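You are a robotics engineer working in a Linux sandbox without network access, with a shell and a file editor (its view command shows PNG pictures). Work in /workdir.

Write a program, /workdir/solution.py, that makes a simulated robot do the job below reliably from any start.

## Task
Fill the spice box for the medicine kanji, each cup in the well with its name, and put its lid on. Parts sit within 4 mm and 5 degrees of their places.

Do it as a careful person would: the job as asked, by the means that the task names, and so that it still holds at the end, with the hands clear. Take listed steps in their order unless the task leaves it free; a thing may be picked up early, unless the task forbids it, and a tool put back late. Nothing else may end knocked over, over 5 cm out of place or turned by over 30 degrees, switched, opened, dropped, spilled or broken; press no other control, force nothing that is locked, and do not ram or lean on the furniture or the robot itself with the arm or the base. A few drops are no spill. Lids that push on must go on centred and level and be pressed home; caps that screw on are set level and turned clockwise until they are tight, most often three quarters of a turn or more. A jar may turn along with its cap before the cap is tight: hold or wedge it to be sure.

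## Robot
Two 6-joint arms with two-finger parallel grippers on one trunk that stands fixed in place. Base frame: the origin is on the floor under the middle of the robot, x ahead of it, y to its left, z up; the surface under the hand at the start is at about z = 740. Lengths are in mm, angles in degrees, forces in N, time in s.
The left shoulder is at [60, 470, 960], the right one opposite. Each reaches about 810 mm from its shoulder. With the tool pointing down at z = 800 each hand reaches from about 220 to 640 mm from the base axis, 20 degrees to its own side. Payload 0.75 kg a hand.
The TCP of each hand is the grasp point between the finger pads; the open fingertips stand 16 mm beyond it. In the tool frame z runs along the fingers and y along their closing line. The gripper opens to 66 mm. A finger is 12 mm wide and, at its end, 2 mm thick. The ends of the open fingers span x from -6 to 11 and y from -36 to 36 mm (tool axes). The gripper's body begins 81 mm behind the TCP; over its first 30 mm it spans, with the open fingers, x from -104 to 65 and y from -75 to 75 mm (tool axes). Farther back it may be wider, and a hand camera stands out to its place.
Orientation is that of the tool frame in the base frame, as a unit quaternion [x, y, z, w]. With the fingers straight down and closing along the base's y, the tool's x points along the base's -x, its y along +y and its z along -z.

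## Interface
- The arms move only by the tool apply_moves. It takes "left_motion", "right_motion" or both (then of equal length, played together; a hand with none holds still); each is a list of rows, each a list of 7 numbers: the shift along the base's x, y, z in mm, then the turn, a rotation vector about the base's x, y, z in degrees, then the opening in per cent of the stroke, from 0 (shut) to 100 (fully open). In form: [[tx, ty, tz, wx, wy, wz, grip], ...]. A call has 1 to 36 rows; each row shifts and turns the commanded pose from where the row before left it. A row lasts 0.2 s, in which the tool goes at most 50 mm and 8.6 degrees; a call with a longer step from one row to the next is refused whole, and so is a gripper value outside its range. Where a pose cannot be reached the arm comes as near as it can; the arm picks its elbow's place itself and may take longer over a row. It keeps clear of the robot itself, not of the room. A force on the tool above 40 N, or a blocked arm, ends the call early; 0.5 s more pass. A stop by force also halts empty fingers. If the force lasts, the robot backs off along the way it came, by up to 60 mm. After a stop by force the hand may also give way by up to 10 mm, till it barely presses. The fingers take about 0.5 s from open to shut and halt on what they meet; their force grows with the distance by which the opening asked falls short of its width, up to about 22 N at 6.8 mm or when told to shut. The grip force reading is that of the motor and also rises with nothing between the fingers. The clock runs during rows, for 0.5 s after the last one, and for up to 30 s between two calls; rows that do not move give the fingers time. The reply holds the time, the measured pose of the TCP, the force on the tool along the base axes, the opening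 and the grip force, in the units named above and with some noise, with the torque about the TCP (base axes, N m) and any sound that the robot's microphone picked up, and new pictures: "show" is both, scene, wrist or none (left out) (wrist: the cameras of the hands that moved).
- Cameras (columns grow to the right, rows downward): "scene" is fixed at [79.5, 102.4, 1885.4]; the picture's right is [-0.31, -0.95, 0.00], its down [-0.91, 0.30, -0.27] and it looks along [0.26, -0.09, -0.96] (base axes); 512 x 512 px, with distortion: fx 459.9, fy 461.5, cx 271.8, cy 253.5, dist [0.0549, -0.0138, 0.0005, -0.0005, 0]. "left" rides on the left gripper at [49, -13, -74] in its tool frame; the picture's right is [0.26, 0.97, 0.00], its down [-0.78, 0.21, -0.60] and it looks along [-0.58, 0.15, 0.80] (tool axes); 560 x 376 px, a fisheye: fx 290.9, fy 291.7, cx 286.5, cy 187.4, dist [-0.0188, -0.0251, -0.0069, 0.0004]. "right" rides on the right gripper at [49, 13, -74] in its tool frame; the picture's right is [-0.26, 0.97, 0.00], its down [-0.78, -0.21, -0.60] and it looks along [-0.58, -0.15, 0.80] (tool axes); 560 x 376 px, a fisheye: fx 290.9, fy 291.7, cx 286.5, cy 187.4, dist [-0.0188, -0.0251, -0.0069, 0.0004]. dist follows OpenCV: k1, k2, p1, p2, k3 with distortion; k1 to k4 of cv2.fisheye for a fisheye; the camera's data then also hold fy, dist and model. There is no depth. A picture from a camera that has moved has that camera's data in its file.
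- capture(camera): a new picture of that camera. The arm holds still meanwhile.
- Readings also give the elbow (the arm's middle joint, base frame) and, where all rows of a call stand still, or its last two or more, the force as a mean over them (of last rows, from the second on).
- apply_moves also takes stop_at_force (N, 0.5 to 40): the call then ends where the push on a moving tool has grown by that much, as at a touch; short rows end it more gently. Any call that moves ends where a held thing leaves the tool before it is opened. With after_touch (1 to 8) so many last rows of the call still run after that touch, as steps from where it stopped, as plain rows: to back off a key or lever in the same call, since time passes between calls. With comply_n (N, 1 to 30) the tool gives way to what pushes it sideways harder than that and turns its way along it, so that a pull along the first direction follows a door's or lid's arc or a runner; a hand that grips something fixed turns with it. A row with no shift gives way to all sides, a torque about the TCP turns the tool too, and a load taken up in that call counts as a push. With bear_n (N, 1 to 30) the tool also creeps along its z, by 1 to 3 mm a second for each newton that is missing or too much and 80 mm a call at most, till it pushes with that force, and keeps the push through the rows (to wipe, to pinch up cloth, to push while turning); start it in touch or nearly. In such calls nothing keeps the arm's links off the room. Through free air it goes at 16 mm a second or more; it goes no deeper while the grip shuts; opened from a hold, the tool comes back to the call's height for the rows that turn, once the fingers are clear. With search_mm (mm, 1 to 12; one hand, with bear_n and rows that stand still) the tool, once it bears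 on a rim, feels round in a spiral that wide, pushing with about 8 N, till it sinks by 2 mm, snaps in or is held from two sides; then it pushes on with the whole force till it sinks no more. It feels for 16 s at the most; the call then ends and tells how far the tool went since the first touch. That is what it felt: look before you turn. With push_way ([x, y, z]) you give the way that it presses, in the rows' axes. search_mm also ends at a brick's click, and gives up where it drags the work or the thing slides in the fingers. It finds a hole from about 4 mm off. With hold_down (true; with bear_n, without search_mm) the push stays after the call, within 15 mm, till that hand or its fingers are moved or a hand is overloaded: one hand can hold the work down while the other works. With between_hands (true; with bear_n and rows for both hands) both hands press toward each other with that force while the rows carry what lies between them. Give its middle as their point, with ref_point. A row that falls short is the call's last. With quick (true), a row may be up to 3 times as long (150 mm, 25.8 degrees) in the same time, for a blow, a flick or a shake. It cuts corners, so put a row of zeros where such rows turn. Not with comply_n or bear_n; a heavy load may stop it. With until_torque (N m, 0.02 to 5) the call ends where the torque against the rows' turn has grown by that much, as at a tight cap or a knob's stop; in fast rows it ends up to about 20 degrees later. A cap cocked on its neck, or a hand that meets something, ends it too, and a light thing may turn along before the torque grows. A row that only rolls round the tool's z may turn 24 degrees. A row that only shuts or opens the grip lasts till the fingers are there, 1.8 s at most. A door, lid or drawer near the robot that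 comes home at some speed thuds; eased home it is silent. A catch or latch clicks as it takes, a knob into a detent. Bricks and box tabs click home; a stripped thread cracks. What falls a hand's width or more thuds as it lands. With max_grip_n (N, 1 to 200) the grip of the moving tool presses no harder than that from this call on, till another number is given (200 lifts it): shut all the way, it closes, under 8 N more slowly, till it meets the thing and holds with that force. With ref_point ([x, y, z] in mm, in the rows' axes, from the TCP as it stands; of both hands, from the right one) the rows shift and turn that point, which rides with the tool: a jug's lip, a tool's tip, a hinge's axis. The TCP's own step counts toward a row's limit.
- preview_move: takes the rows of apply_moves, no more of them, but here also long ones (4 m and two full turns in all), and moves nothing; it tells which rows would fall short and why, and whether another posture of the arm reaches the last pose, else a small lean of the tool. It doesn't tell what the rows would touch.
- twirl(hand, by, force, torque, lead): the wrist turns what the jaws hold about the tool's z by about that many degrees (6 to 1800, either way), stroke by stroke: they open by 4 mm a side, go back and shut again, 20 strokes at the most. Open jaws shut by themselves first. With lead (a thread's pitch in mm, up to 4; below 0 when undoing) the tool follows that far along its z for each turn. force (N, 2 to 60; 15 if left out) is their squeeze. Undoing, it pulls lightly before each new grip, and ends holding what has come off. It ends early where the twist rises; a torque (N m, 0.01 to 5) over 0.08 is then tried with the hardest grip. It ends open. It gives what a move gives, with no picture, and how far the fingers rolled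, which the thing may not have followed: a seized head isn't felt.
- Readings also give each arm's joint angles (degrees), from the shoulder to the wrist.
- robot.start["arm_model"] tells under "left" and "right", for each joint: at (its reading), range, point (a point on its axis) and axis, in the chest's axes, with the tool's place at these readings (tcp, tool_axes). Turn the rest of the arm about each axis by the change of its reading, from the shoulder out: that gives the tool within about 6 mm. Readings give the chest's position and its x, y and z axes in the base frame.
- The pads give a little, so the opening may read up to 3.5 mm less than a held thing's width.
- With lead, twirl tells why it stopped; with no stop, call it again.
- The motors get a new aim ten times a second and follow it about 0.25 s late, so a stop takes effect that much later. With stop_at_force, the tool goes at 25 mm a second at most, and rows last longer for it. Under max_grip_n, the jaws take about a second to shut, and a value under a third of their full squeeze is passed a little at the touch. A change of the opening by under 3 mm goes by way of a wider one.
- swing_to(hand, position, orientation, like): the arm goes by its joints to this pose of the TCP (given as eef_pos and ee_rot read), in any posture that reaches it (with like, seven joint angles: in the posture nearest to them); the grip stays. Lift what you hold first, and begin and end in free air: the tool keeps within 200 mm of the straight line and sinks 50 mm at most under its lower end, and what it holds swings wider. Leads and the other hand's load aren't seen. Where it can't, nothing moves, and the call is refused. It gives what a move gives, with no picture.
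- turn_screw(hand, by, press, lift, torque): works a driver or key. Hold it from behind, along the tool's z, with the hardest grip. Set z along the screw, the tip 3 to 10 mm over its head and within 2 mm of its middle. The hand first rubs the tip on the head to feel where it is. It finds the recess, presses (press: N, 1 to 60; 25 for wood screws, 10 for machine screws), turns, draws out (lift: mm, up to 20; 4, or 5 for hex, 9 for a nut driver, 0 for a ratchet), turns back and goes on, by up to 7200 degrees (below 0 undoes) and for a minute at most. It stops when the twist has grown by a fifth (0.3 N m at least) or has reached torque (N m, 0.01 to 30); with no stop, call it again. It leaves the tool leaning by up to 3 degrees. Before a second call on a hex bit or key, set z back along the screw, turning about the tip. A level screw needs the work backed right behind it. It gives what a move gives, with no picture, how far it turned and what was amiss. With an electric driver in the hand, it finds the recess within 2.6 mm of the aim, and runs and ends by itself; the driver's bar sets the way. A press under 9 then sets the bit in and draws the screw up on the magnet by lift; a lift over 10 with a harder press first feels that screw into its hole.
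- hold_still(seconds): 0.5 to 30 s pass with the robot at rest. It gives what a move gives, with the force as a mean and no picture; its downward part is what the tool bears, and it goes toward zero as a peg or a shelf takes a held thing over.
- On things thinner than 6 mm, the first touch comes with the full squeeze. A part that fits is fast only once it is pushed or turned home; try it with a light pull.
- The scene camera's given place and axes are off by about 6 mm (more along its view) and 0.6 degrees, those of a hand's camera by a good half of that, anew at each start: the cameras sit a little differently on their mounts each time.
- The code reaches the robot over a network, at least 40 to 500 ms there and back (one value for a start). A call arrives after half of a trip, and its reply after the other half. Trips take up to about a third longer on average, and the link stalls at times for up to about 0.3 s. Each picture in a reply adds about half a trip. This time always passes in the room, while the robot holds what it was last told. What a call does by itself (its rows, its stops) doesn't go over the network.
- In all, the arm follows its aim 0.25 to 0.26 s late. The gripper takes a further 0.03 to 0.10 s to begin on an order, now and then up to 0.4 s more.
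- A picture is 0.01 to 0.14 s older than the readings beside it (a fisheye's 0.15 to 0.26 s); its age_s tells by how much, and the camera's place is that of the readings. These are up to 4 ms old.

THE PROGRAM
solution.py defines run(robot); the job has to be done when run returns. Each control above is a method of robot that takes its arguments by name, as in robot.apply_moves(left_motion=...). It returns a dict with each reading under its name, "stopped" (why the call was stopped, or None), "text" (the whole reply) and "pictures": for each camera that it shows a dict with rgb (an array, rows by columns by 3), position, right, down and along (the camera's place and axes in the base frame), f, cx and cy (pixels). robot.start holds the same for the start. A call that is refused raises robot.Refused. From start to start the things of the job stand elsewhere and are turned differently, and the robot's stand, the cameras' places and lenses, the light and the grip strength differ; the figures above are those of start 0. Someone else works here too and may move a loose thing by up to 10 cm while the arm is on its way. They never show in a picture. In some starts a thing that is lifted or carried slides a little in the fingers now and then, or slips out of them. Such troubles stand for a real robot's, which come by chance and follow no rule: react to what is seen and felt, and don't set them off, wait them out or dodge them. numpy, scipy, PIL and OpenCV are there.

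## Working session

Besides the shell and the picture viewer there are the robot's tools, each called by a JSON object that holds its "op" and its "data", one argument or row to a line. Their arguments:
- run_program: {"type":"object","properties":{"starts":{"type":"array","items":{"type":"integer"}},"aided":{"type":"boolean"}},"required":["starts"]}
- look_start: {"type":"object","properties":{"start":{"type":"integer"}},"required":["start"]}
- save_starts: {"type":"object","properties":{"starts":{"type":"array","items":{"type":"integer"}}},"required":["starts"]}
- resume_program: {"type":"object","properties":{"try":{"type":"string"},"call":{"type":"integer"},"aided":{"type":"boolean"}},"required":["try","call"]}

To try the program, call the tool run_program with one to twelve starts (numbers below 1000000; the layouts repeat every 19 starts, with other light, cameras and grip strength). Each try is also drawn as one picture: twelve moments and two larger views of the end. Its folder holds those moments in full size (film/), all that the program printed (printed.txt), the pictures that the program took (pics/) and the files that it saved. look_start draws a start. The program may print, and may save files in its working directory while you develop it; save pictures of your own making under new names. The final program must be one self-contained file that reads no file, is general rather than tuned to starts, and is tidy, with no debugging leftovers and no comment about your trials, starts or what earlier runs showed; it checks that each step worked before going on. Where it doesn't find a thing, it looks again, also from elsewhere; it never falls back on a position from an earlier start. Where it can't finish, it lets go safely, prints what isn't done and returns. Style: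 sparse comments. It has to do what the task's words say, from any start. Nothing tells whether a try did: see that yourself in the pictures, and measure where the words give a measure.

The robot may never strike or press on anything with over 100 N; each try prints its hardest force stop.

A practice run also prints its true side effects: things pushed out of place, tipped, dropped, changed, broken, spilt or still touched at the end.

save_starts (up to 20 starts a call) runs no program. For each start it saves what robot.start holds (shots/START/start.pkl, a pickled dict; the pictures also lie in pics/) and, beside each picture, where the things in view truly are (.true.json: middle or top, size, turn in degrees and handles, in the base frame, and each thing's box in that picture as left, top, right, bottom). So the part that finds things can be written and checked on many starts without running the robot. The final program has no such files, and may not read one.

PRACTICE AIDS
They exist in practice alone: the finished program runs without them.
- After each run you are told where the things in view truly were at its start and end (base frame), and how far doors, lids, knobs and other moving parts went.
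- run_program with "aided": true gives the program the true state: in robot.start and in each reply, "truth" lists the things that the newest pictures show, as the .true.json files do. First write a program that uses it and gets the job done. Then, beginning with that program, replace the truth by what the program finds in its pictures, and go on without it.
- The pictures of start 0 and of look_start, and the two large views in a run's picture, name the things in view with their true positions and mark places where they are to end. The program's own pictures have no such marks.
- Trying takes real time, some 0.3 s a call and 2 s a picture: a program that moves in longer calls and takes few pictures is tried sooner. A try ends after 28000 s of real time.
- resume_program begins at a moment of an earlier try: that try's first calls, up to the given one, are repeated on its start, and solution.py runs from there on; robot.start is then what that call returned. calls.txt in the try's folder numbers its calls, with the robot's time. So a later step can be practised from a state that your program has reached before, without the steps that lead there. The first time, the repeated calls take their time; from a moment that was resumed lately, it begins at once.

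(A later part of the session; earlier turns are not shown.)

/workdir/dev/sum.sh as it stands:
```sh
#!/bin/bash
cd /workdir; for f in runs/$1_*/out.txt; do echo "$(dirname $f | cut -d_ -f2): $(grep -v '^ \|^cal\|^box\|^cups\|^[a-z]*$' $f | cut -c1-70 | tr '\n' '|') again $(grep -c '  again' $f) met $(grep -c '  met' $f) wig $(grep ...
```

{"op": "run_program", "data": {
  "starts": [56,953,954,905,940,920],
  "aided": true
}}

```text
start 56: the program ran to its end; ended at 471 s after 246 calls; force stops 0; side effects: none; picture: runs/030_start56/film.png
truly, at the start (base frame, mm): spice box middle [462.0, -36.0, 760.0], turned -84.0 degrees; turmeric cup middle [657.0, 247.0, 763.0], turned -146.0 degrees; cumin cup middle [633.0, 429.0, 763.0], turned 4.0 degrees; cress cup middle [535.0, 283.0, 767.0], turned -82.0 degrees; ginger cup middle [362.0, 165.0, 767.0], turned -86.0 degrees; pepper cup middle [473.0, 463.0, 763.0], turned -82.0 degrees; fenugreek cup middle [492.0, 151.0, 767.0], turned -77.0 degrees; cardamom cup middle [382.0, 325.0, 767.0], turned 83.0 degrees; spice box lid middle [527.0, -388.0, 775.0], turned -4.0 degrees; mustard cup middle [362.0, 250.0, 767.0], turned -93.0 degrees; chilli cup middle [447.0, 250.0, 767.0], turned -100.0 degrees; cream tray middle [447.0, 250.0, 745.0], turned -90.0 degrees; leaflet middle [724.0, -30.0, 873.0], turned -93.0 degrees
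truly, at the end (base frame, mm): spice box middle [463.0, -37.0, 760.0], turned -84.0 degrees; turmeric cup middle [463.0, -38.0, 776.0], turned 170.0 degrees; cumin cup middle [470.0, -105.0, 776.0], turned -68.0 degrees; cress cup middle [525.0, -64.0, 776.0], turned -138.0 degrees; ginger cup middle [517.0, 3.0, 776.0], turned -92.0 degrees; pepper cup middle [455.0, 30.0, 776.0], turned -109.0 degrees; fenugreek cup middle [401.0, -9.0, 776.0], turned -98.0 degrees; cardamom cup middle [408.0, -77.0, 776.0], turned 38.0 degrees; spice box lid middle [465.0, -36.0, 806.0], turned 33.0 degrees; mustard cup middle [362.0, 250.0, 767.0], turned -93.0 degrees; chilli cup middle [447.0, 250.0, 767.0], turned -100.0 degrees; cream tray middle [447.0, 250.0, 745.0], turned -90.0 degrees
The box is filled and its lid is on.

start 953: the program ran to its end; ended at 400 s after 236 calls; force stops 0; side effects: none; picture: runs/030_start953/film.png
truly, at the start (base frame, mm): spice box middle [418.0, -58.0, 760.0], turned 95.0 degrees; turmeric cup middle [293.0, 307.0, 767.0], turned -8.0 degrees; cumin cup middle [414.0, 335.0, 767.0], turned 62.0 degrees; cress cup middle [590.0, 388.0, 763.0], turned 121.0 degrees; ginger cup middle [295.0, 153.0, 767.0], turned -91.0 degrees; pepper cup middle [612.0, 254.0, 763.0], turned 108.0 degrees; fenugreek cup middle [475.0, 252.0, 767.0], turned -39.0 degrees; cardamom cup middle [402.0, 437.0, 763.0], turned -9.0 degrees; spice box lid middle [401.0, -375.0, 775.0], turned 20.0 degrees; mustard cup middle [302.0, 237.0, 767.0], turned -98.0 degrees; chilli cup middle [387.0, 231.0, 767.0], turned -105.0 degrees; cream tray middle [387.0, 231.0, 745.0], turned -95.0 degrees; leaflet middle [682.0, -20.0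, 873.0], turned -92.0 degrees
truly, at the end (base frame, mm): spice box middle [418.0, -57.0, 760.0], turned 95.0 degrees; turmeric cup middle [417.0, -57.0, 776.0], turned -33.0 degrees; cumin cup middle [411.0, 11.0, 776.0], turned -4.0 degrees; cress cup middle [356.0, -29.0, 776.0], turned 71.0 degrees; ginger cup middle [362.0, -96.0, 776.0], turned -79.0 degrees; pepper cup middle [424.0, -124.0, 776.0], turned 39.0 degrees; fenugreek cup middle [480.0, -85.0, 776.0], turned -104.0 degrees; spice box lid middle [417.0, -57.0, 806.0], turned 54.0 degrees; mustard cup middle [302.0, 236.0, 767.0], turned -97.0 degrees; chilli cup middle [387.0, 231.0, 767.0], turned -105.0 degrees; cream tray middle [387.0, 231.0, 745.0], turned -95.0 degrees; paste cup middle [697.0, 265.0, 776.0], turned -90.0 degrees
The box is filled and its lid is on.

start 954: the program ran to its end; ended at 422 s after 214 calls; force stops 0; side effects: none; picture: runs/030_start954/film.png
truly, at the start (base frame, mm): spice box middle [393.0, -64.0, 760.0], turned -80.0 degrees; turmeric cup middle [394.0, 150.0, 767.0], turned -90.0 degrees; cumin cup middle [382.0, 442.0, 763.0], turned -59.0 degrees; cress cup middle [390.0, 317.0, 767.0], turned -53.0 degrees; ginger cup middle [290.0, 474.0, 763.0], turned -107.0 degrees; pepper cup middle [292.0, 310.0, 767.0], turned 134.0 degrees; fenugreek cup middle [609.0, 335.0, 763.0], turned 131.0 degrees; cardamom cup middle [631.0, 472.0, 763.0], turned -159.0 degrees; spice box lid middle [420.0, -378.0, 775.0], turned 107.0 degrees; chilli cup middle [390.0, 235.0, 767.0], turned -97.0 degrees; cream tray middle [390.0, 235.0, 745.0], turned -87.0 degrees; mustard cup middle [305.0, 231.0, 767.0], turned -90.0 degrees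; paste cup middle [697.0, 265.0, 776.0], turned -90.0 degrees; small cooker middle [782.0, 375.0, 794.0], turned -90.0 degrees; leaflet middle [682.0, -11.0, 873.0], turned -90.0 degrees
truly, at the end (base frame, mm): spice box middle [393.0, -64.0, 760.0], turned -80.0 degrees; turmeric cup middle [392.0, -63.0, 776.0], turned -104.0 degrees; cumin cup middle [405.0, -131.0, 776.0], turned -101.0 degrees; cress cup middle [456.0, -87.0, 776.0], turned -115.0 degrees; ginger cup middle [445.0, -20.0, 776.0], turned 174.0 degrees; pepper cup middle [380.0, 3.0, 776.0], turned 68.0 degrees; fenugreek cup middle [328.0, -41.0, 776.0], turned 82.0 degrees; spice box lid middle [393.0, -63.0, 806.0], turned 143.0 degrees; mustard cup middle [305.0, 231.0, 767.0], turned -90.0 degrees; chilli cup middle [390.0, 235.0, 767.0], turned -97.0 degrees; cream tray middle [390.0, 235.0, 745.0], turned -87.0 degrees; paste cup middle [697.0, 265.0, 776.0], turned -90.0 degrees
The box is filled and its lid is on.

start 905: the program ran to its end; ended at 328 s after 171 calls; force stops 0; side effects: none; picture: runs/030_start905/film.png
truly, at the start (base frame, mm): spice box middle [411.0, 26.0, 760.0], turned -94.0 degrees; turmeric cup middle [592.0, 303.0, 763.0], turned -68.0 degrees; cumin cup middle [453.0, 522.0, 763.0], turned -147.0 degrees; cress cup middle [530.0, 508.0, 763.0], turned 178.0 degrees; ginger cup middle [305.0, 390.0, 767.0], turned -88.0 degrees; pepper cup middle [414.0, 215.0, 767.0], turned 113.0 degrees; fenugreek cup middle [583.0, 393.0, 763.0], turned -179.0 degrees; cardamom cup middle [487.0, 372.0, 767.0], turned 119.0 degrees; spice box lid middle [421.0, -286.0, 775.0], turned 77.0 degrees; mustard cup middle [312.0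, 300.0, 767.0], turned -93.0 degrees; chilli cup middle [397.0, 300.0, 767.0], turned -100.0 degrees; cream tray middle [397.0, 300.0, 745.0], turned -90.0 degrees; paste cup middle [697.0, 315.0, 776.0], turned -90.0 degrees
truly, at the end (base frame, mm): spice box middle [411.0, 26.0, 760.0], turned -94.0 degrees; turmeric cup middle [410.0, 26.0, 776.0], turned -103.0 degrees; cress cup middle [467.0, -12.0, 776.0], turned 126.0 degrees; ginger cup middle [471.0, 55.0, 776.0], turned -60.0 degrees; pepper cup middle [416.0, 94.0, 776.0], turned 111.0 degrees; fenugreek cup middle [354.0, 64.0, 776.0], turned 135.0 degrees; cardamom cup middle [349.0, -4.0, 776.0], turned 104.0 degrees; spice box lid middle [411.0, 27.0, 806.0], turned 105.0 degrees; mustard cup middle [312.0, 300.0, 767.0], turned -93.0 degrees; chilli cup middle [397.0, 300.0, 767.0], turned -100.0 degrees; cream tray middle [397.0, 300.0, 745.0], turned -90.0 degrees; paste cup middle [697.0, 315.0, 776.0], turned -90.0 degrees
The box is filled and its lid is on.

start 940: the program ran to its end; ended at 399 s after 232 calls; force stops 0; side effects: none; picture: runs/030_start940/film.png
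truly, at the start (base frame, mm): spice box middle [424.0, -101.0, 760.0], turned -87.0 degrees; turmeric cup middle [403.0, 122.0, 767.0], turned -102.0 degrees; cumin cup middle [406.0, 443.0, 763.0], turned -102.0 degrees; cress cup middle [482.0, 200.0, 767.0], turned -79.0 degrees; ginger cup middle [300.0, 286.0, 767.0], turned -41.0 degrees; pepper cup middle [449.0, 280.0, 767.0], turned 61.0 degrees; fenugreek cup middle [599.0, 182.0, 763.0], turned -49.0 degrees; cardamom cup middle [505.0, 384.0, 763.0], turned 96.0 degrees; spice box lid middle [430.0, -420.0, 775.0], turned -110.0 degrees; chilli cup middle [397.0, 200.0, 767.0], turned -100.0 degrees; mustard cup middle [312.0, 200.0, 767.0], turned -93.0 degrees; cream tray middle [397.0, 200.0, 745.0], turned -90.0 degrees; paste cup middle [697.0, 215.0, 776.0], turned -90.0 degrees; small cooker middle [782.0, 325.0, 794.0], turned -90.0 degrees
truly, at the end (base frame, mm): spice box middle [423.0, -100.0, 760.0], turned -87.0 degrees; turmeric cup middle [423.0, -100.0, 776.0], turned -75.0 degrees; cumin cup middle [427.0, -170.0, 776.0], turned -168.0 degrees; cress cup middle [483.0, -131.0, 776.0], turned -144.0 degrees; ginger cup middle [480.0, -63.0, 776.0], turned -90.0 degrees; pepper cup middle [420.0, -33.0, 776.0], turned 57.0 degrees; fenugreek cup middle [363.0, -69.0, 776.0], turned -82.0 degrees; cardamom cup middle [366.0, -137.0, 776.0], turned 2.0 degrees; spice box lid middle [422.0, -101.0, 806.0], turned -72.0 degrees; mustard cup middle [312.0, 200.0, 767.0], turned -93.0 degrees; chilli cup middle [397.0, 200.0, 767.0], turned -100.0 degrees; cream tray middle [397.0, 200.0, 745.0], turned -90.0 degrees
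The box is filled and its lid is on.

start 920: the program ran to its end; ended at 419 s after 253 calls; force stops 0; side effects: none; picture: runs/030_start920/film.png
truly, at the start (base frame, mm): spice box middle [431.0, -176.0, 760.0], turned 92.0 degrees; turmeric cup middle [397.0, 42.0, 767.0], turned -93.0 degrees; cumin cup middle [292.0, 212.0, 767.0], turned -9.0 degrees; cress cup middle [605.0, 151.0, 763.0], turned -67.0 degrees; ginger cup middle [298.0, 43.0, 767.0], turned 40.0 degrees; pepper cup middle [419.0, 296.0, 763.0], turned 160.0 degrees; fenugreek cup middle [486.0, 128.0, 767.0], turned -115.0 degrees; cardamom cup middle [363.0, 212.0, 767.0], turned -102.0 degrees; spice box lid middle [458.0, -516.0, 775.0], turned -108.0 degrees; chilli cup middle [397.0, 127.0, 767.0], turned -100.0 degrees; mustard cup middle [312.0, 127.0, 767.0], turned -93.0 degrees; cream tray middle [397.0, 127.0, 745.0], turned -90.0 degrees; leaflet middle [677.0, -139.0, 873.0], turned -93.0 degrees; paste cup middle [697.0, 165.0, 776.0], turned -90.0 degrees
truly, at the end (base frame, mm): spice box middle [431.0, -176.0, 760.0], turned 92.0 degrees; turmeric cup middle [431.0, -176.0, 776.0], turned -114.0 degrees; cumin cup middle [429.0, -108.0, 776.0], turned -75.0 degrees; cress cup middle [370.0, -144.0, 776.0], turned -134.0 degrees; ginger cup middle [374.0, -213.0, 776.0], turned 9.0 degrees; pepper cup middle [432.0, -245.0, 776.0], turned 87.0 degrees; cardamom cup middle [488.0, -140.0, 776.0], turned -162.0 degrees; spice box lid middle [432.0, -175.0, 806.0], turned -63.0 degrees; mustard cup middle [311.0, 127.0, 767.0], turned -93.0 degrees; chilli cup middle [396.0, 127.0, 767.0], turned -100.0 degrees; cream tray middle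 [396.0, 127.0, 745.0], turned -90.0 degrees
The box is filled and its lid is on.
```

```bash
cd /workdir && ls && wc -l src/*.py && bash dev/sum.sh 030
```

```text
__pycache__
dev
pics
runs
shots
solution.py
src
start0
v
  146 src/a_head.py
  316 src/b_view.py
  233 src/c_arm.py
  148 src/d_world.py
  390 src/e_job.py
  128 src/f_rescue.py
  123 src/g_lid.py
   15 src/h_run.py
 1499 total
start56: the left arm stopped in row 8 (left hand): the held thing left the too|The box is filled and its lid is on.| again 2 met 0 wig 0 stray 0
start905: The box is filled and its lid is on.| again 1 met 0 wig 0 stray 0
start920: the hand did not get round the cress cup|The box is filled and its lid is on.| again 1 met 0 wig 0 stray 0
start940: The box is filled and its lid is on.| again 2 met 0 wig 1 stray 0
start953: The box is filled and its lid is on.| again 1 met 0 wig 1 stray 0
start954: The box is filled and its lid is on.| again 2 met 0 wig 0 stray 0
```

```bash
cd /workdir && cat src/a_head.py src/b_view.py src/c_arm.py
```

```text
"""Fill the spice box: each cup into the well with its name, then the lid."""
from collections import namedtuple
from itertools import product

import cv2
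import numpy as np
from scipy import ndimage
from scipy.optimize import least_squares, linear_sum_assignment
from scipy.spatial.transform import Rotation

UP = np.array([0.0, 0.0, 1.0])
TABLE = 740.0

# Shapes in mm. The box's frame has its origin in the middle of its top face.
BOX_TOP, BOX_R, STEP_R, STEP_H = TABLE + 40, 108.0, 99.0, 10.0
WELL_R, WELL_DEPTH, WELL_PITCH, CHAMFER, LABEL_R = 26.1, 27.0, 68.0, 1.5, 23.8
CUP_R, CUP_H, CUP_WALL = 24.4, 46.0, 0.8
LID_H, GROOVE_R, KNOB, KNOB_AXES = 38.5, 79.2, 60.0 * UP, np.array([14.3, 14.3, 10.3])
CUP_TOP, SEATED = TABLE + CUP_H + 2, CUP_H - WELL_DEPTH
OPEN, CLEAR, FRONT, LID_CARRY = 66.0, TABLE + 126, 540.0, 54.0
PINCH, PINCH_DEPTH, KNOB_PINCH = np.array([2.5, 0.0, 9.0]), 16.0, np.array([2.5, 0.0, 2.0])
FINGER = np.array([[-22.0, 5.2, -45], [-2.0, 0.2, 15.5], [7.8, 0.6, 16.6], [16.3, 18.3, -25]])

# Points of the open hand, with how much it matters if they touch something.
HAND = np.array([[x, side * y, z, weight] for side in (1, -1) for x, y, z, weight in (
    [(-3, 36, 15, 2), (9, 36, 15, 2), (3, 41, 0, 0.3), (-10, 40, -15, 0.2), (16, 51, -25, 0.2), (25, 60, -50, 1), (70, 25, -62, 1)]
    + [(x, y, -81, 1) for x in (-104, -60, 0, 65) for y in (20, 65)])], float)

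# The leaflet's order: the middle well, then the others clockwise.
ORDER = ["turmeric", "ginger", "cress", "cumin", "cardamom", "fenugreek", "pepper"]
WELLS = np.array([[0.0, 0.0, 0.0]] + [[WELL_PITCH * np.cos(a), -WELL_PITCH * np.sin(a), 0.0]
                                      for a in np.arange(6) * np.pi / 3])
DOT = np.array([-7.4, 4.0, -WELL_DEPTH])
SPICES = {"turmeric": (242, 191, 76), "ginger": (250, 242, 221), "cress": (160, 95, 87), "cumin": (157, 133, 102),
          "cardamom": (150, 180, 118), "fenugreek": (220, 172, 98), "pepper": (76, 73, 77),
          "chilli": (232, 88, 84), "mustard": (111, 94, 96)}
GRAINS = np.array([0.7, 0.33, 1.09, 1.39, 2.44, 1.52, 2.32, 0.4, 1.56])

SLANTS = [(tilt, 360 * k / n) for tilt, n in ((0, 1), (20, 6), (42, 12), (66, 18), (90, 24)) for k in range(n if tilt < 90 else n // 2)]

Fit = namedtuple("Fit", "pos rot quality cov")
Shot = namedtuple("Shot", "picture joints width")


class Trouble(Exception):
    """A step failed."""


class GiveUp(Exception):
    """The job cannot be finished."""


def attempt(step, *args):
    try:
        step(*args)
    except Trouble as trouble:
        print(trouble)
        note('trouble', text=str(trouble))  #D
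        return False
    return True


# ---------------------------------------------------------------- geometry

def norm(v):
    return np.linalg.norm(v, axis=-1)


def unit(v):
    return v / (norm(v)[..., None] + 1e-12)


def turn(degrees):
    return Rotation.from_rotvec(degrees, degrees=True).as_matrix()


def turned(rot):
    return Rotation.from_matrix(rot).as_rotvec(degrees=True)


def heading(v):
    return np.degrees(np.arctan2(v[1], v[0]))


def at_height(point, z):
    return np.array([point[0], point[1], z], float)


def level(rot):
    return turn(UP * heading(rot[:, 0]))


def tilt_of(axis):
    return np.degrees(np.arctan2(norm(axis[:2]), axis[2]))


def tipped(tilt, towards):
    return turn(UP * towards) @ turn([0, tilt, 0])


def axis_rot(axis):
    return tipped(tilt_of(axis), heading(axis))


def hand_rot(yaw, lean):
    """The fingers point down and lean towards yaw; they close along a level line."""
    return turn(UP * yaw) @ turn([0, -lean, 0]) @ np.diag([-1.0, 1.0, -1.0])


def level_grid(centre, half, step):
    ticks = [np.arange(-size, size + 1e-6, step) for size in np.broadcast_to(half, 2)]
    return centre + np.stack(np.meshgrid(*ticks, [0.0], indexing="ij"), -1)[:, :, 0]


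def circle(centre, radius, n=48):
    """Points of a level circle with their tangents, as n rows of six."""
    a = np.arange(n) * 2 * np.pi / n
    out = np.stack([np.cos(a), np.sin(a), 0 * a], 1)
    return np.hstack([centre + radius * out, np.cross(UP, out)])


def segment(a, b, n):
    u = (np.arange(n)[:, None] + 0.5) / n
    return np.hstack([a + u * (b - a), np.tile(unit(b - a), (n, 1))])


def cylinder(top, radius, height, rot=np.eye(3)):
    rings = [circle(-UP * depth, radius, 24)[:, :3] for depth in (0, height / 2, height)]
    return np.vstack(rings) @ rot.T + top



def resting_height(axis):
    """How far a cup's middle lies over its lowest point."""
    return CUP_R * norm(axis[..., :2]) + CUP_H / 2 * abs(axis[..., 2])


def hand_for(place, rot, held):
    """Where the hand is when the cup that it holds has its foot at place."""
    return place - rot @ (held[0] - held[1] @ UP * CUP_H)


def upright(rot, held):
    """The hand's turn near rot that keeps what it holds level."""
    tilt = np.degrees(np.cross(rot @ held[1] @ UP, UP))
    return turn(tilt) @ rot if norm(tilt) > 2.5 else rot

# ---------------------------------------------------------------- pictures

def sample(image, uv):
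    """The image's values at pixel places of any shape."""
    flat = uv.reshape(-1, 2).astype(np.float32)
    rows = np.pad(flat, ((0, -len(flat) % 256), (0, 0))).reshape(-1, 256, 2)
    values = cv2.remap(image, rows, None, cv2.INTER_LINEAR)
    return values.reshape(-1, *image.shape[2:])[:len(flat)].reshape(uv.shape[:-1] + image.shape[2:])


def best_of(fits):
    return max(fits, key=lambda fit: fit.quality)


class View:
    """A picture with its camera, the camera's colour cast, and a mask of the pixels that may be used."""

    def __init__(self, picture, cast=np.ones(3)):
        self.rgb, self.cast = picture["rgb"].astype(np.float32), cast
        self.pos = np.array(picture["position"], float)
        self.rot = turn(turned(np.array([picture["right"], picture["down"], picture["along"]]).T))
        self.focal = np.array([picture["f"], picture["fy"]])
        self.centre = np.array([picture["cx"], picture["cy"]])
        self.dist = np.array(picture["dist"])
        self.fisheye = picture["model"] == "fisheye"
        root = np.sqrt(self.rgb / 255 + 0.02)
        red, green, blue = root.transpose(2, 0, 1)
        self.tones = cv2.GaussianBlur(np.dstack([root.mean(2), 2.5 * (red - green), 2 * (green - blue)]), (0, 0), 0.7)
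        self.free = np.zeros(self.rgb.shape[:2], np.float32)
        self.free[2:-2, 2:-2] = 1
        if self.fisheye:
            rows, cols = np.indices(self.free.shape)
            self.free[np.hypot(cols - self.centre[0], rows - self.centre[1]) > 0.95 * self.focal[0]] = 0

    def project(self, points):
        p, k = (points - self.pos) @ self.rot, self.dist
        if self.fisheye:
            r = norm(p[..., :2]) + 1e-9
            angle = np.minimum(np.arctan2(r, p[..., 2]), 1.35)
            bent = angle * np.polyval([k[3], k[2], k[1], k[0], 1], angle ** 2)
            return p[..., :2] * (bent / r)[..., None] * self.focal + self.centre
        x, y = np.moveaxis(np.clip(p[..., :2] / np.maximum(p[..., 2:], 1), -1.2, 1.2), -1, 0)
        r2 = x * x + y * y
        gain = np.polyval([k[4], k[1], k[0], 1], r2)
        return np.stack([x * gain + 2 * k[2] * x * y + k[3] * (r2 + 2 * x * x),
                         y * gain + 2 * k[3] * x * y + k[2] * (r2 + 2 * y * y)], -1) * self.focal + self.centre

    def hide(self, points, margin=3):
        hull = cv2.convexHull(np.round(self.project(points)).astype(np.int32))
        cv2.fillConvexPoly(self.free, hull, 0)
        cv2.polylines(self.free, [hull], True, 0, 2 * margin)

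    def sees(self, points):
        return sample(self.free, self.project(points)) > 0.99

    def outline(self, points, tangents):
        """Where a contour lies in the picture, and its normals there."""
        uv = self.project(points)
        along = unit(self.project(points + 0.1 * tangents) - uv)
        return uv, np.stack([along[..., 1], -along[..., 0]], -1)

    def edges(self, uv, normals, reach):
        """The best edge within reach along each normal, with a weight."""
        steps = np.arange(-reach - 1, reach + 1.01, 0.5)
        line = uv[:, None] + steps[:, None] * normals[:, None]
        tones, free = sample(self.tones, line), sample(self.free, line) > 0.99
        slope = norm(tones[:, 2:] - tones[:, :-2]) * (free[:, 2:] & free[:, :-2])
        before, here, after, steps = slope[:, :-2], slope[:, 1:-1], slope[:, 2:], steps[2:-2]
        peak = (here > before) & (here >= after) & (before > 0) & (after > 0)
        merit = peak * np.sqrt(here) * np.exp(-0.8 * (steps / reach) ** 2)
        best = np.arange(len(uv)), merit.argmax(1)
        a, b, c = before[best], here[best], after[best]
        shift = steps[best[1]] + np.clip(0.25 * (a - c) / np.minimum(a - 2 * b + c, -1e-9), -0.5, 0.5)
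        return uv + shift[:, None] * normals, peak[best] * np.clip(b / 0.04, 0, 1)

    def fit(self, contour, pos, rot, spread, reaches=(6, 4, 3, 2, 2), least=25):
        """Fit a body's pose to the picture's edges.

        contour(eye) gives its visible edges as seen from eye, in its own frame; spread is how far
        the pose may be off (mm and degrees). The quality is the share of the edges in view that fit.
        """
        prior, total = np.diag(1.0 / np.square(spread)), np.zeros(6)
        for reach in reaches:
            model = contour((self.pos - pos) @ rot)
            uv, normals = self.outline(model[:, :3] @ rot.T + pos, model[:, 3:] @ rot.T)
            found, weight = self.edges(uv, normals, reach)
            for _ in range(4):
                arms = model[:, :3] @ rot.T
                uv = self.project(arms + pos)
                miss = ((found - uv) * normals).sum(1)
                shift = ((self.project(arms + pos + 0.01 * np.eye(3)[:, None]) - uv) * normals).sum(2).T / 0.01
                jac = np.hstack([shift, np.radians(np.cross(arms, shift))])
                trust = weight / (1 + (miss / max(0.6, reach / 4)) ** 2) * 0.5
                cov = np.linalg.inv(jac.T * trust @ jac + prior)
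                step = cov @ (jac.T @ (trust * miss) - prior @ total)
                pos, rot, total = pos + step[:3], turn(step[3:]) @ rot, total + step
        visible = (sample(self.free, uv) > 0.99).sum()
        return Fit(pos, rot, (weight * (abs(miss) < 1.0)).sum() / max(visible, least), cov)

    def rings(self, grid, radius):
        """How well a ring of this radius matches the edges round each cell of a grid."""
        uv, radius = self.project(grid), radius / norm(grid[0, 1] - grid[0, 0])
        tones = cv2.GaussianBlur(sample(self.tones, uv), (0, 0), 0.8)
        free = cv2.erode(sample(self.free, uv), np.ones((3, 3))) > 0.99
        gx, gy = np.gradient(tones, axis=(0, 1))
        xx, xy, yy = (gx * gx).sum(2), (gx * gy).sum(2), (gy * gy).sum(2)
        gain = free / (xx + yy + 0.015 ** 2)
        ticks = np.arange(-int(radius) - 3, int(radius) + 4)
        x, y = np.meshgrid(ticks, ticks, indexing="ij")
        ring, angle = np.exp(-0.5 * (np.hypot(x, y) - radius) ** 2), 2 * np.arctan2(y, x)
        return sum(cv2.filter2D(part * gain, -1, ring * wave / ring.sum(), borderType=cv2.BORDER_CONSTANT)
                   for part, wave in ((xx - yy, np.cos(angle)), (2 * xy, np.sin(angle))))

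    def edge_maps(self):
        """For each of twelve normals, how plainly an edge across it runs near each pixel."""
        gy, gx = np.gradient(self.tones, axis=(0, 1))
        xx, xy, yy = (gx * gx).sum(2), (gx * gy).sum(2), (gy * gy).sum(2)
        strength, maps = (xx + yy) / (xx + yy + 0.015 ** 2) * cv2.erode(self.free, np.ones((3, 3))), []
        for a in np.arange(12) * np.pi / 12:
            share = (xx * np.cos(a) ** 2 + xy * np.sin(2 * a) + yy * np.sin(a) ** 2) / (xx + yy + 1e-9)
            maps.append(cv2.GaussianBlur(cv2.dilate(share ** 6 * strength, np.ones((4, 4))), (0, 0), 1.2))
        return ((maps - 0.7 * np.mean(maps, 0)) * self.free).astype(np.float32)


def finger_edges(width):
    parts = []
    for side in (1, -1):
        corners = (FINGER + [0, width / 2, 0]) * [1, side, 1]
        parts += [segment(corners[i], corners[i + 1], n) * np.repeat([1, side], 3)
                  for i, n in enumerate((30, 6, 24))]
    return np.vstack(parts)


def finger_hulls(width):
    blade = np.vstack([FINGER[1:3], [[-30, 7.2, -70], [20.4, 27, -45], [20, 5, -45], [0, 32, -70]]])
    root = np.array([[x, y, z] for x, z in ((19, -38), (27, -47), (30, -60), (20, -75), (-15, -70))
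                     for y in (5, 29)])
    for side in (1, -1):
        for corners in (blade, root):
            corners = (corners + [0, width / 2, 0]) * [1, side, 1]
            yield np.vstack([corners, ((corners[:, None] + corners) / 2).reshape(-1, 3)])


def rim_edges(eye, n=72):
    """A cup's rim; on the near side its inner edge shows. A cup's frame lies in the middle of its mouth."""
    rim = circle(np.zeros(3), CUP_R, n)
    near = rim[:, :3] @ eye > CUP_R ** 2
    rim[near, :3] *= 1 - CUP_WALL / CUP_R * (eye[2] > 0)
    return rim[near | (eye[2] > 0)]


def wall_edges(eye, radius, top, bottom, n):
    """The two sides and the visible foot of an upright cylinder."""
    foot = circle(bottom * UP, radius, n)
    parts = [foot[(foot[:, :2] @ eye[:2] > radius ** 2) | (eye[2] < bottom)]]
    if norm(eye[:2]) > 1.2 * radius:
        for way in (1, -1):
            side = turn(UP * (heading(eye) + way * np.degrees(np.arccos(radius / norm(eye[:2])))))[:, 0] * radius
            parts.append(segment(side + (bottom + 2) * UP, side + (top - 2) * UP, 12))
    return np.vstack(parts)


def cup_edges(eye):
    return np.vstack([rim_edges(eye), wall_edges(eye, CUP_R, 0, 0.8 - CUP_H, 72)])


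def barrel_edges(eye):
    """The outline of a cup in any pose, about its middle."""
    flip = np.array([1, 1, 1 if eye[2] > 0 else -1] * 2)
    end = circle(CUP_H / 2 * UP, CUP_R, 60)
    if abs(eye[2]) < CUP_H / 2:
        end = end[end[:, :2] @ eye[:2] > CUP_R ** 2]
    return np.vstack([end, wall_edges(eye * flip[:3], CUP_R, CUP_H / 2, -CUP_H / 2, 60)]) * flip


def lid_edges(eye):
    """The lid's frame lies in the middle of its lower rim."""
    sight = (eye - KNOB) / KNOB_AXES
    across = unit(np.cross(sight, [1.0, 0.01, 0]))
    knob = circle(UP / norm(sight), np.sqrt(1 - norm(sight) ** -2), 32).reshape(-1, 3)
    knob = (knob @ [across, np.cross(unit(sight), across), unit(sight)] * KNOB_AXES).reshape(-1, 6) + np.r_[KNOB, 0, 0, 0]
    top = circle(LID_H * UP, BOX_R - 1.2, 96)
    return np.vstack([knob, circle((LID_H + 2) * UP, GROOVE_R, 96), top[top[:, :2] @ eye[:2] < BOX_R ** 2],
                      wall_edges(eye, BOX_R, LID_H, 0, 96)])


def box_edges(eye, cups=None):
    """The mouths and labels of the empty wells, and the rims of the cups (well: top) in the others."""
    cups, parts = cups or {}, [np.zeros((0, 6))]
    for well in np.delete(WELLS, list(cups), 0):
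        mouth = circle(well - UP * CHAMFER, WELL_R)
        out = unit(mouth[:, :3] - (well - UP * CHAMFER))
        masked = ((eye - mouth[:, :3]) * (out - UP)).sum(1) > 0
< truncated lines 341-420 >
...lid(view, guesses):
    """The best fit of the lid near one of some guesses (place, turn, how far off, how many degrees off)."""
    peaks = []
    for near, rot, half, slack in guesses:
        plane = level_grid(np.zeros(3), half + BOX_R + 10, 2.0)
        score = sum(view.rings((plane + height * UP) @ rot.T + near, radius)
                    for height, radius in ((LID_H, BOX_R - 1), (LID_H + 2, GROOVE_R), (KNOB[2], KNOB_AXES[0])))
        score = cv2.blur(score, (3, 3)) * (norm(plane) < half)
        for _ in range(3):
            middle = plane[np.unravel_index(score.argmax(), score.shape)]
            peaks.append((score.max(), rot @ middle + near, rot, [6, 6, 3 + slack, slack, slack, 0.1]))
            score[norm(plane - middle) < 10] = 0
    peaks.sort(key=lambda peak: -peak[0])
    return best_of(view.fit(lid_edges, *peak[1:], (10, 8, 6, 4, 3, 2, 2), 150) for peak in peaks[:8])


def colour_costs(view, pixels):
    """How badly a colour fits each spice, at any exposure and with any share of overexposed light as a white veil."""
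    gains, veils = (grid.reshape(-1, 1) for grid in np.meshgrid(np.arange(-0.9, 0.7, 0.04), np.arange(0, 0.36, 0.05)))
    light = (np.array(list(SPICES.values())) / 255 * view.cast * np.exp(gains)[..., None]) ** 2.2
    light += (veils * np.clip(light.max(2) - 0.7, 0, 1.5))[..., None]
    wanted = 255 * np.minimum(light, 1) ** (1 / 2.2)
    red, green, blue = np.moveaxis(np.log(wanted / (np.median(pixels, 0) + 1)), -1, 0)
    misses = ((red - green) / 0.025) ** 2 + ((blue - green) / 0.03) ** 2 + (green / 0.04) ** 2
    return np.minimum((misses + (gains / 0.2) ** 2 + ((veils - 0.15) / 0.1) ** 2).min(0), 40)


def spice_costs(view, top):
    """How badly a cup's colour fits each spice; None where it is hidden."""
    disc = np.vstack([circle(top - 7 * UP, radius, 16)[:, :3] for radius in (3, 6, 9, 12)])
    pixels = sample(view.rgb, view.project(disc))[view.sees(disc)]
    return colour_costs(view, pixels) if len(pixels) >= 30 else None


def close_costs(view, top):
    """How badly the colour and the grain of a cup's filling, seen from near by, fit each spice."""
    patch = level_grid(-8 * UP, 16, 0.5)
    pixels, inside = sample(view.rgb, view.project(patch + top)), norm(patch[..., :2]) < 12
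    light = np.log(pixels[..., 2] + 10)
    grain = np.median(abs(cv2.GaussianBlur(light, (0, 0), 1) - cv2.GaussianBlur(light, (0, 0), 4))[inside])
    grain = max(np.log(100 * grain + 0.4), 0.3)
    note('close', seen=np.r_[np.median(pixels[inside], 0), grain])  #D
    return colour_costs(view, pixels[inside]) + np.minimum(((grain - GRAINS) / 0.2) ** 2, 30)

# ---------------------------------------------------------------- arms

class Arm:
    """One arm. Poses are true ones: the readings corrected by what its camera has shown."""

    JOINTS = [0, 1, 3, 4, 5, 6]
    PLAY = np.array([0.2, 0.55, 0.35, 0, 0, 0])
    NOTICE = np.array([0.1, 0.3, 0.5, 0, 0, 0])

    def __init__(self, robot, name):
        self.robot, self.name, self.side = robot, name, 1 if name == "left" else -1
        model, chest = robot.start["arm_model"][name], np.array(robot.start["chest position"])
        self.rest, self.limits = np.array(model["at"])[self.JOINTS], np.array(model["range"])[self.JOINTS]
        self.axes = unit(np.array(model["axis"])[self.JOINTS])
        self.pivots = np.array(model["point"])[self.JOINTS] + chest
        self.rest_pos, self.rest_rot = np.array(model["tcp"]) + chest, turn(turned(np.array(model["tool_axes"]).T))
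        self.shoulder = self.pivots[1]
        self.span = norm(np.diff(self.pivots[[1, 2, 4]], axis=0)).sum()
        self.wrist = (self.rest_pos - self.pivots[4]) @ self.rest_rot
        self.camera, self.offsets = np.array([49.0, -13.0 * self.side, -74.0]), np.zeros(6)
        self.mount_shift, self.mount_rot, self.cast = np.zeros(3), np.eye(3), np.ones(3)
        self.way, self.grip, self.parked = np.ones(6), 100.0, False
        self.read(robot.start)
        self.came_from = self.pos

    def forward(self, joints):
        rot, shift, axes, pivots = np.eye(3), np.zeros(3), [], []
        for axis, pivot, joint in zip(self.axes, self.pivots, turn(self.axes * (joints - self.rest)[:, None])):
            axes.append(rot @ axis)
            pivots.append(rot @ pivot + shift)
            rot, shift = rot @ joint, rot @ (pivot - joint @ pivot) + shift
        return rot @ self.rest_pos + shift, rot @ self.rest_rot, np.array(axes), np.array(pivots)

    def inverse(self, pos, rot, joints):
        for _ in range(40):
            here, facing, axes, pivots = self.forward(joints)
            miss = np.r_[pos - here, 3 * turned(rot @ facing.T)]
            if abs(miss).max() < 0.005:
                break
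            jac = np.vstack([np.radians(np.cross(axes, here - pivots)).T, 3 * axes.T])
            step = np.linalg.solve(jac.T @ jac + 1e-3 * np.eye(6), jac.T @ miss)
            joints = joints + step / max(1, abs(step).max() / 20)
        return joints

    def spare_reach(self, pos, rot):
        return self.span - norm(pos - rot @ self.wrist - self.shoulder)

    def bearing(self, point):
        return heading(point[:2] - self.shoulder[:2])

    def swing(self, pos, rot):
        """How far the hand is turned from facing away from the shoulder."""
        return (heading(rot[:, 1]) - self.bearing(pos) + 90) % 360 - 180

    def read(self, reply):
        self.reply, self.width = reply, reply[self.name + "_width"]
        rot = Rotation.from_quat(reply[self.name + "_ee_rot"]).as_matrix()
        seed = np.array(reply[self.name + "_joint angles"])[self.JOINTS]
        self.joints = self.inverse(np.array(reply[self.name + "_eef_pos"]), rot, seed)

    @property
    def pos(self):
        return self.forward(self.joints + self.offsets)[0]

    @property
    def rot(self):
        return self.forward(self.joints + self.offsets)[1]

    @property
    def holding(self):
        return self.grip == 0 and self.width > 15

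    def drive(self, path, still=1, show="none", **options):
        """Follow joint angles row by row; a joint that turns back is first sent across its friction."""
        last, commands, self.came_from = self.joints, [self.joints + self.way * self.PLAY], self.pos
        for joints in path:
            back = (last - joints) * self.way > self.NOTICE
            self.way = np.where(back, -self.way, self.way)
            last = np.where((joints - last) * self.way > 0, joints, last)
            commands.append(joints + self.way * self.PLAY)
        poses, rows = [self.forward(command)[:2] for command in commands], []
        for (pos0, rot0), (pos1, rot1) in zip(poses, poses[1:]):
            step = np.r_[pos1 - pos0, turned(rot1 @ rot0.T)]
            n = int(max(norm(step[:3]) / 49, norm(step[3:]) / 8.5)) + 1
            rows += [[*map(float, step / n), self.grip]] * n
        rows += [[0.0] * 6 + [self.grip]] * still
        while rows:
            part, rows = rows[:36], rows[36:]
            try:
                self.read(self.robot.apply_moves(**{self.name + "_motion": part}, show="none" if rows else show, **options))
            except self.robot.Refused as refusal:
                raise Trouble(f"a move was refused: {refusal}") from None
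            if self.reply["stopped"]:
                raise Trouble(f"the {self.name} arm {self.reply['stopped']}")
            if self.grip == 0 and not self.holding:
                raise Trouble(f"the {self.name} hand is empty")

    def move(self, *poses, step=40.0, **options):
        """Go in straight lines through poses (place, turn)."""
        here, facing, path = self.pos, self.rot, [self.joints + self.offsets]
        for pos, rot in poses:
            twist = turned(rot @ facing.T)
            n = int(np.ceil(max(norm(pos - here) / step, norm(twist) / 7) - 1e-6))
            for u in np.arange(1, n + 1) / n:
                path.append(self.inverse(here + u * (pos - here), turn(u * twist) @ facing, path[-1]))
            here, facing = pos, rot
        self.drive(np.array(path)[1:] - self.offsets, **options)

    def route(self, pos, rot):
        """Poses that lead to this one over the things on the table, and in front of the tall ones behind."""
        start, end = (at_height(point, max(point[2], CLEAR)) for point in (self.pos, pos))
        ends = [(start, self.rot), (end, rot)]
        between = [(np.r_[FRONT, point[1:]], facing) for point, facing in ends if point[0] > FRONT and abs(start[1] - end[1]) > 100]
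        if abs(self.swing(start, self.rot) - self.swing(end, rot)) > 150:
            halfway = (start + end) / 2
            between = [(np.r_[min(halfway[0], FRONT), halfway[1:]], hand_rot(self.bearing(halfway), 5))]
        return [ends[0], *between, ends[1], (pos, rot)]

    def reaches(self, pos, rot):
        """Whether the elbow and the wrist both stay bent at this pose."""
        wrist = pos - rot @ self.wrist - self.shoulder
        upper, lower = norm(np.diff(self.pivots[[1, 2, 4]], axis=0))
        bend = np.arccos(min((wrist @ wrist + lower ** 2 - upper ** 2) / (2 * lower * norm(wrist)), 1))
        forearm = turn(np.degrees(bend) * unit(np.cross(UP, wrist))) @ unit(wrist)
        return self.spare_reach(at_height(pos, CLEAR), rot) > 12 and np.cross(forearm, rot[:, 2]) @ unit(np.cross(UP, wrist)) > 0.38

    def above(self, goal, rot, height):
        """A point of the slanted line down to goal along which all big joints keep turning one way."""
        out = unit(at_height(goal - self.shoulder, 0))
        slant = out * np.clip(0.02 + self.spare_reach(goal, rot) / 600, 0, 0.3) + 0.15 * self.side * np.cross(UP, out)
        sideways = slant @ rot[:, 1]
        return goal + height * (UP + slant + (np.clip(sideways, -0.14, 0.14) - sideways) * rot[:, 1])

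    def hover(self, goal, rot, height):
        """Look from a point of that line, reached from above."""
        self.move((self.above(goal, rot, height + 20), rot), step=25, still=0)
        return self.look((self.above(goal, rot, height), rot), step=12)

    def come_down(self, goal, rot):
        """Close in on goal step by step. Stops, and returns False, where the hand meets something."""
        for share in (0.5, 0.6, 1.0):
            self.move((self.pos + share * (goal - self.pos), rot), step=12)
            if self.reply[self.name + "_contact_force"][2] > 7:
                print('  met', self.pos - goal, self.reply[self.name + "_contact_force"])  #D
                return False
        if 3 < norm(goal - self.pos) < 8:
            print('  again', self.pos - goal)  #D
            self.move((goal, rot))
        return True

    def set_grip(self, width, **options):
        self.grip = float(np.clip(100 * width / OPEN, 0, 100))
        self.drive([], still=2, **options)

    def viewpoint(self, target, swing, lean, distance, slant=24):
        """A pose in reach from which the camera has target slant degrees off the fingers' line."""
        sight = distance * turn([0, -slant, 0])[:, 2]
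        for lean in np.arange(lean, max(lean, 44) + 1, 2):
            rot = hand_rot(self.bearing(target) + swing, lean)
            pos = target - rot @ (self.camera + sight)
            if self.spare_reach(pos, rot) > 15:
                break
        return pos, rot

    def swung(self, pose, angle):
        """A pose turned about the arm's first axis."""
        return turn(UP * angle) @ (pose[0] - self.shoulder) + self.shoulder, turn(UP * angle) @ pose[1]

    def shoot(self, *poses, **options):
        self.move(*poses, still=2 if poses else 1, show="wrist", **options)
        return Shot(self.reply["pictures"][self.name], self.joints, self.width)

    def look(self, *poses, **options):
        return self.view(self.shoot(*poses, **options))

    def camera_error(self, joints, offsets, mount_rot):
        """The turn and shift from where the camera is said to be to where it is."""
        pos, rot = self.forward(joints)[:2]
        true_pos, true_rot = self.forward(joints + offsets)[:2]
        change = true_rot @ mount_rot @ rot.T
        return change, true_pos + true_rot @ self.mount_shift - change @ pos

    def view(self, shot):
        view = View(shot.picture, self.cast)
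        change, shift = self.camera_error(shot.joints, self.offsets, self.mount_rot)
        view.pos, view.rot = change @ view.pos + shift, change @ view.rot
        pos, rot = self.forward(shot.joints + self.offsets)[:2]
        for hull in finger_hulls(shot.width):
            view.hide(hull @ rot.T + pos)
        return view

    def find_mount(self, shots):
        """Find how the camera sits from the open fingers, which stay dark in all its pictures."""
        light = np.sort([shot.picture["rgb"].max(2) for shot in shots], 0)[-2:].mean(0)
        view = View(dict(shots[0].picture, rgb=np.dstack([np.clip(light, 60, 170)] * 3)))
        pos, rot = self.forward(shots[0].joints)[:2]
        view.pos, view.rot = (view.pos - pos) @ rot, rot.T @ view.rot
        model, ticks = finger_edges(OPEN), np.arange(-10.0, 11.0)
        shifts = np.stack(np.meshgrid(ticks, ticks, ticks), -1).reshape(-1, 3)
        uv, normals = view.project(model[:, :3] + shifts[:, None]), view.outline(model[:, :3], model[:, 3:])[1]
        sides = [sample(view.tones[..., 0], uv + way * normals).sum(1) for way in (2.5, -2.5)]
        best = shifts[abs(sides[0] - sides[1]).argmax()]
        fit = view.fit(lambda eye: model, best, np.eye(3), [4] * 3 + [0.3] * 3)
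        self.mount_shift, self.mount_rot = -fit.pos @ fit.rot, fit.rot.T
        return fit.quality > 0.7

    def sighting(self, shot, fit):
        """A fit of the box as the uncorrected readings place it, with its weights."""
        change, shift = self.camera_error(shot.joints, self.offsets, self.mount_rot)
        cov = fit.cov + np.diag([0.5] * 3 + [0.15] * 3) ** 2
        return shot.joints, (fit.pos - shift) @ change, change.T @ fit.rot, np.linalg.cholesky(np.linalg.inv(cov)).T

    def calibrate(self, sightings):
        """Fit the joints' offsets so that all sightings show one level box; returns its pose and the worst miss."""
        def poses(x):
            for joints, pos, rot, weights in sightings:
                change, shift = self.camera_error(joints, x[:6], self.mount_rot)
                yield change @ pos + shift, change @ rot, weights

        def misses(x):
            rows = []
            for pos, rot, weights in poses(x):
                wells = np.round((heading(rot[:, 0]) - x[8]) / 60)
                twist = turned(rot @ turn(-UP * (x[8] + 60 * wells)))
                rows.append(weights @ np.r_[pos - at_height(x[6:8], BOX_TOP), twist])
            return np.concatenate(rows + [x[:6] / [0.8, 0.8, 0.8, 2, 2, 3]])

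        pos, rot, _ = next(poses(self.offsets))
        fit = least_squares(misses, np.r_[self.offsets, pos[:2], heading(rot[:, 0])], max_nfev=12)
        self.offsets = fit.x[:6]
        return at_height(fit.x[6:8], BOX_TOP), turn(UP * fit.x[8]), abs(fit.fun[:-6]).max()
```

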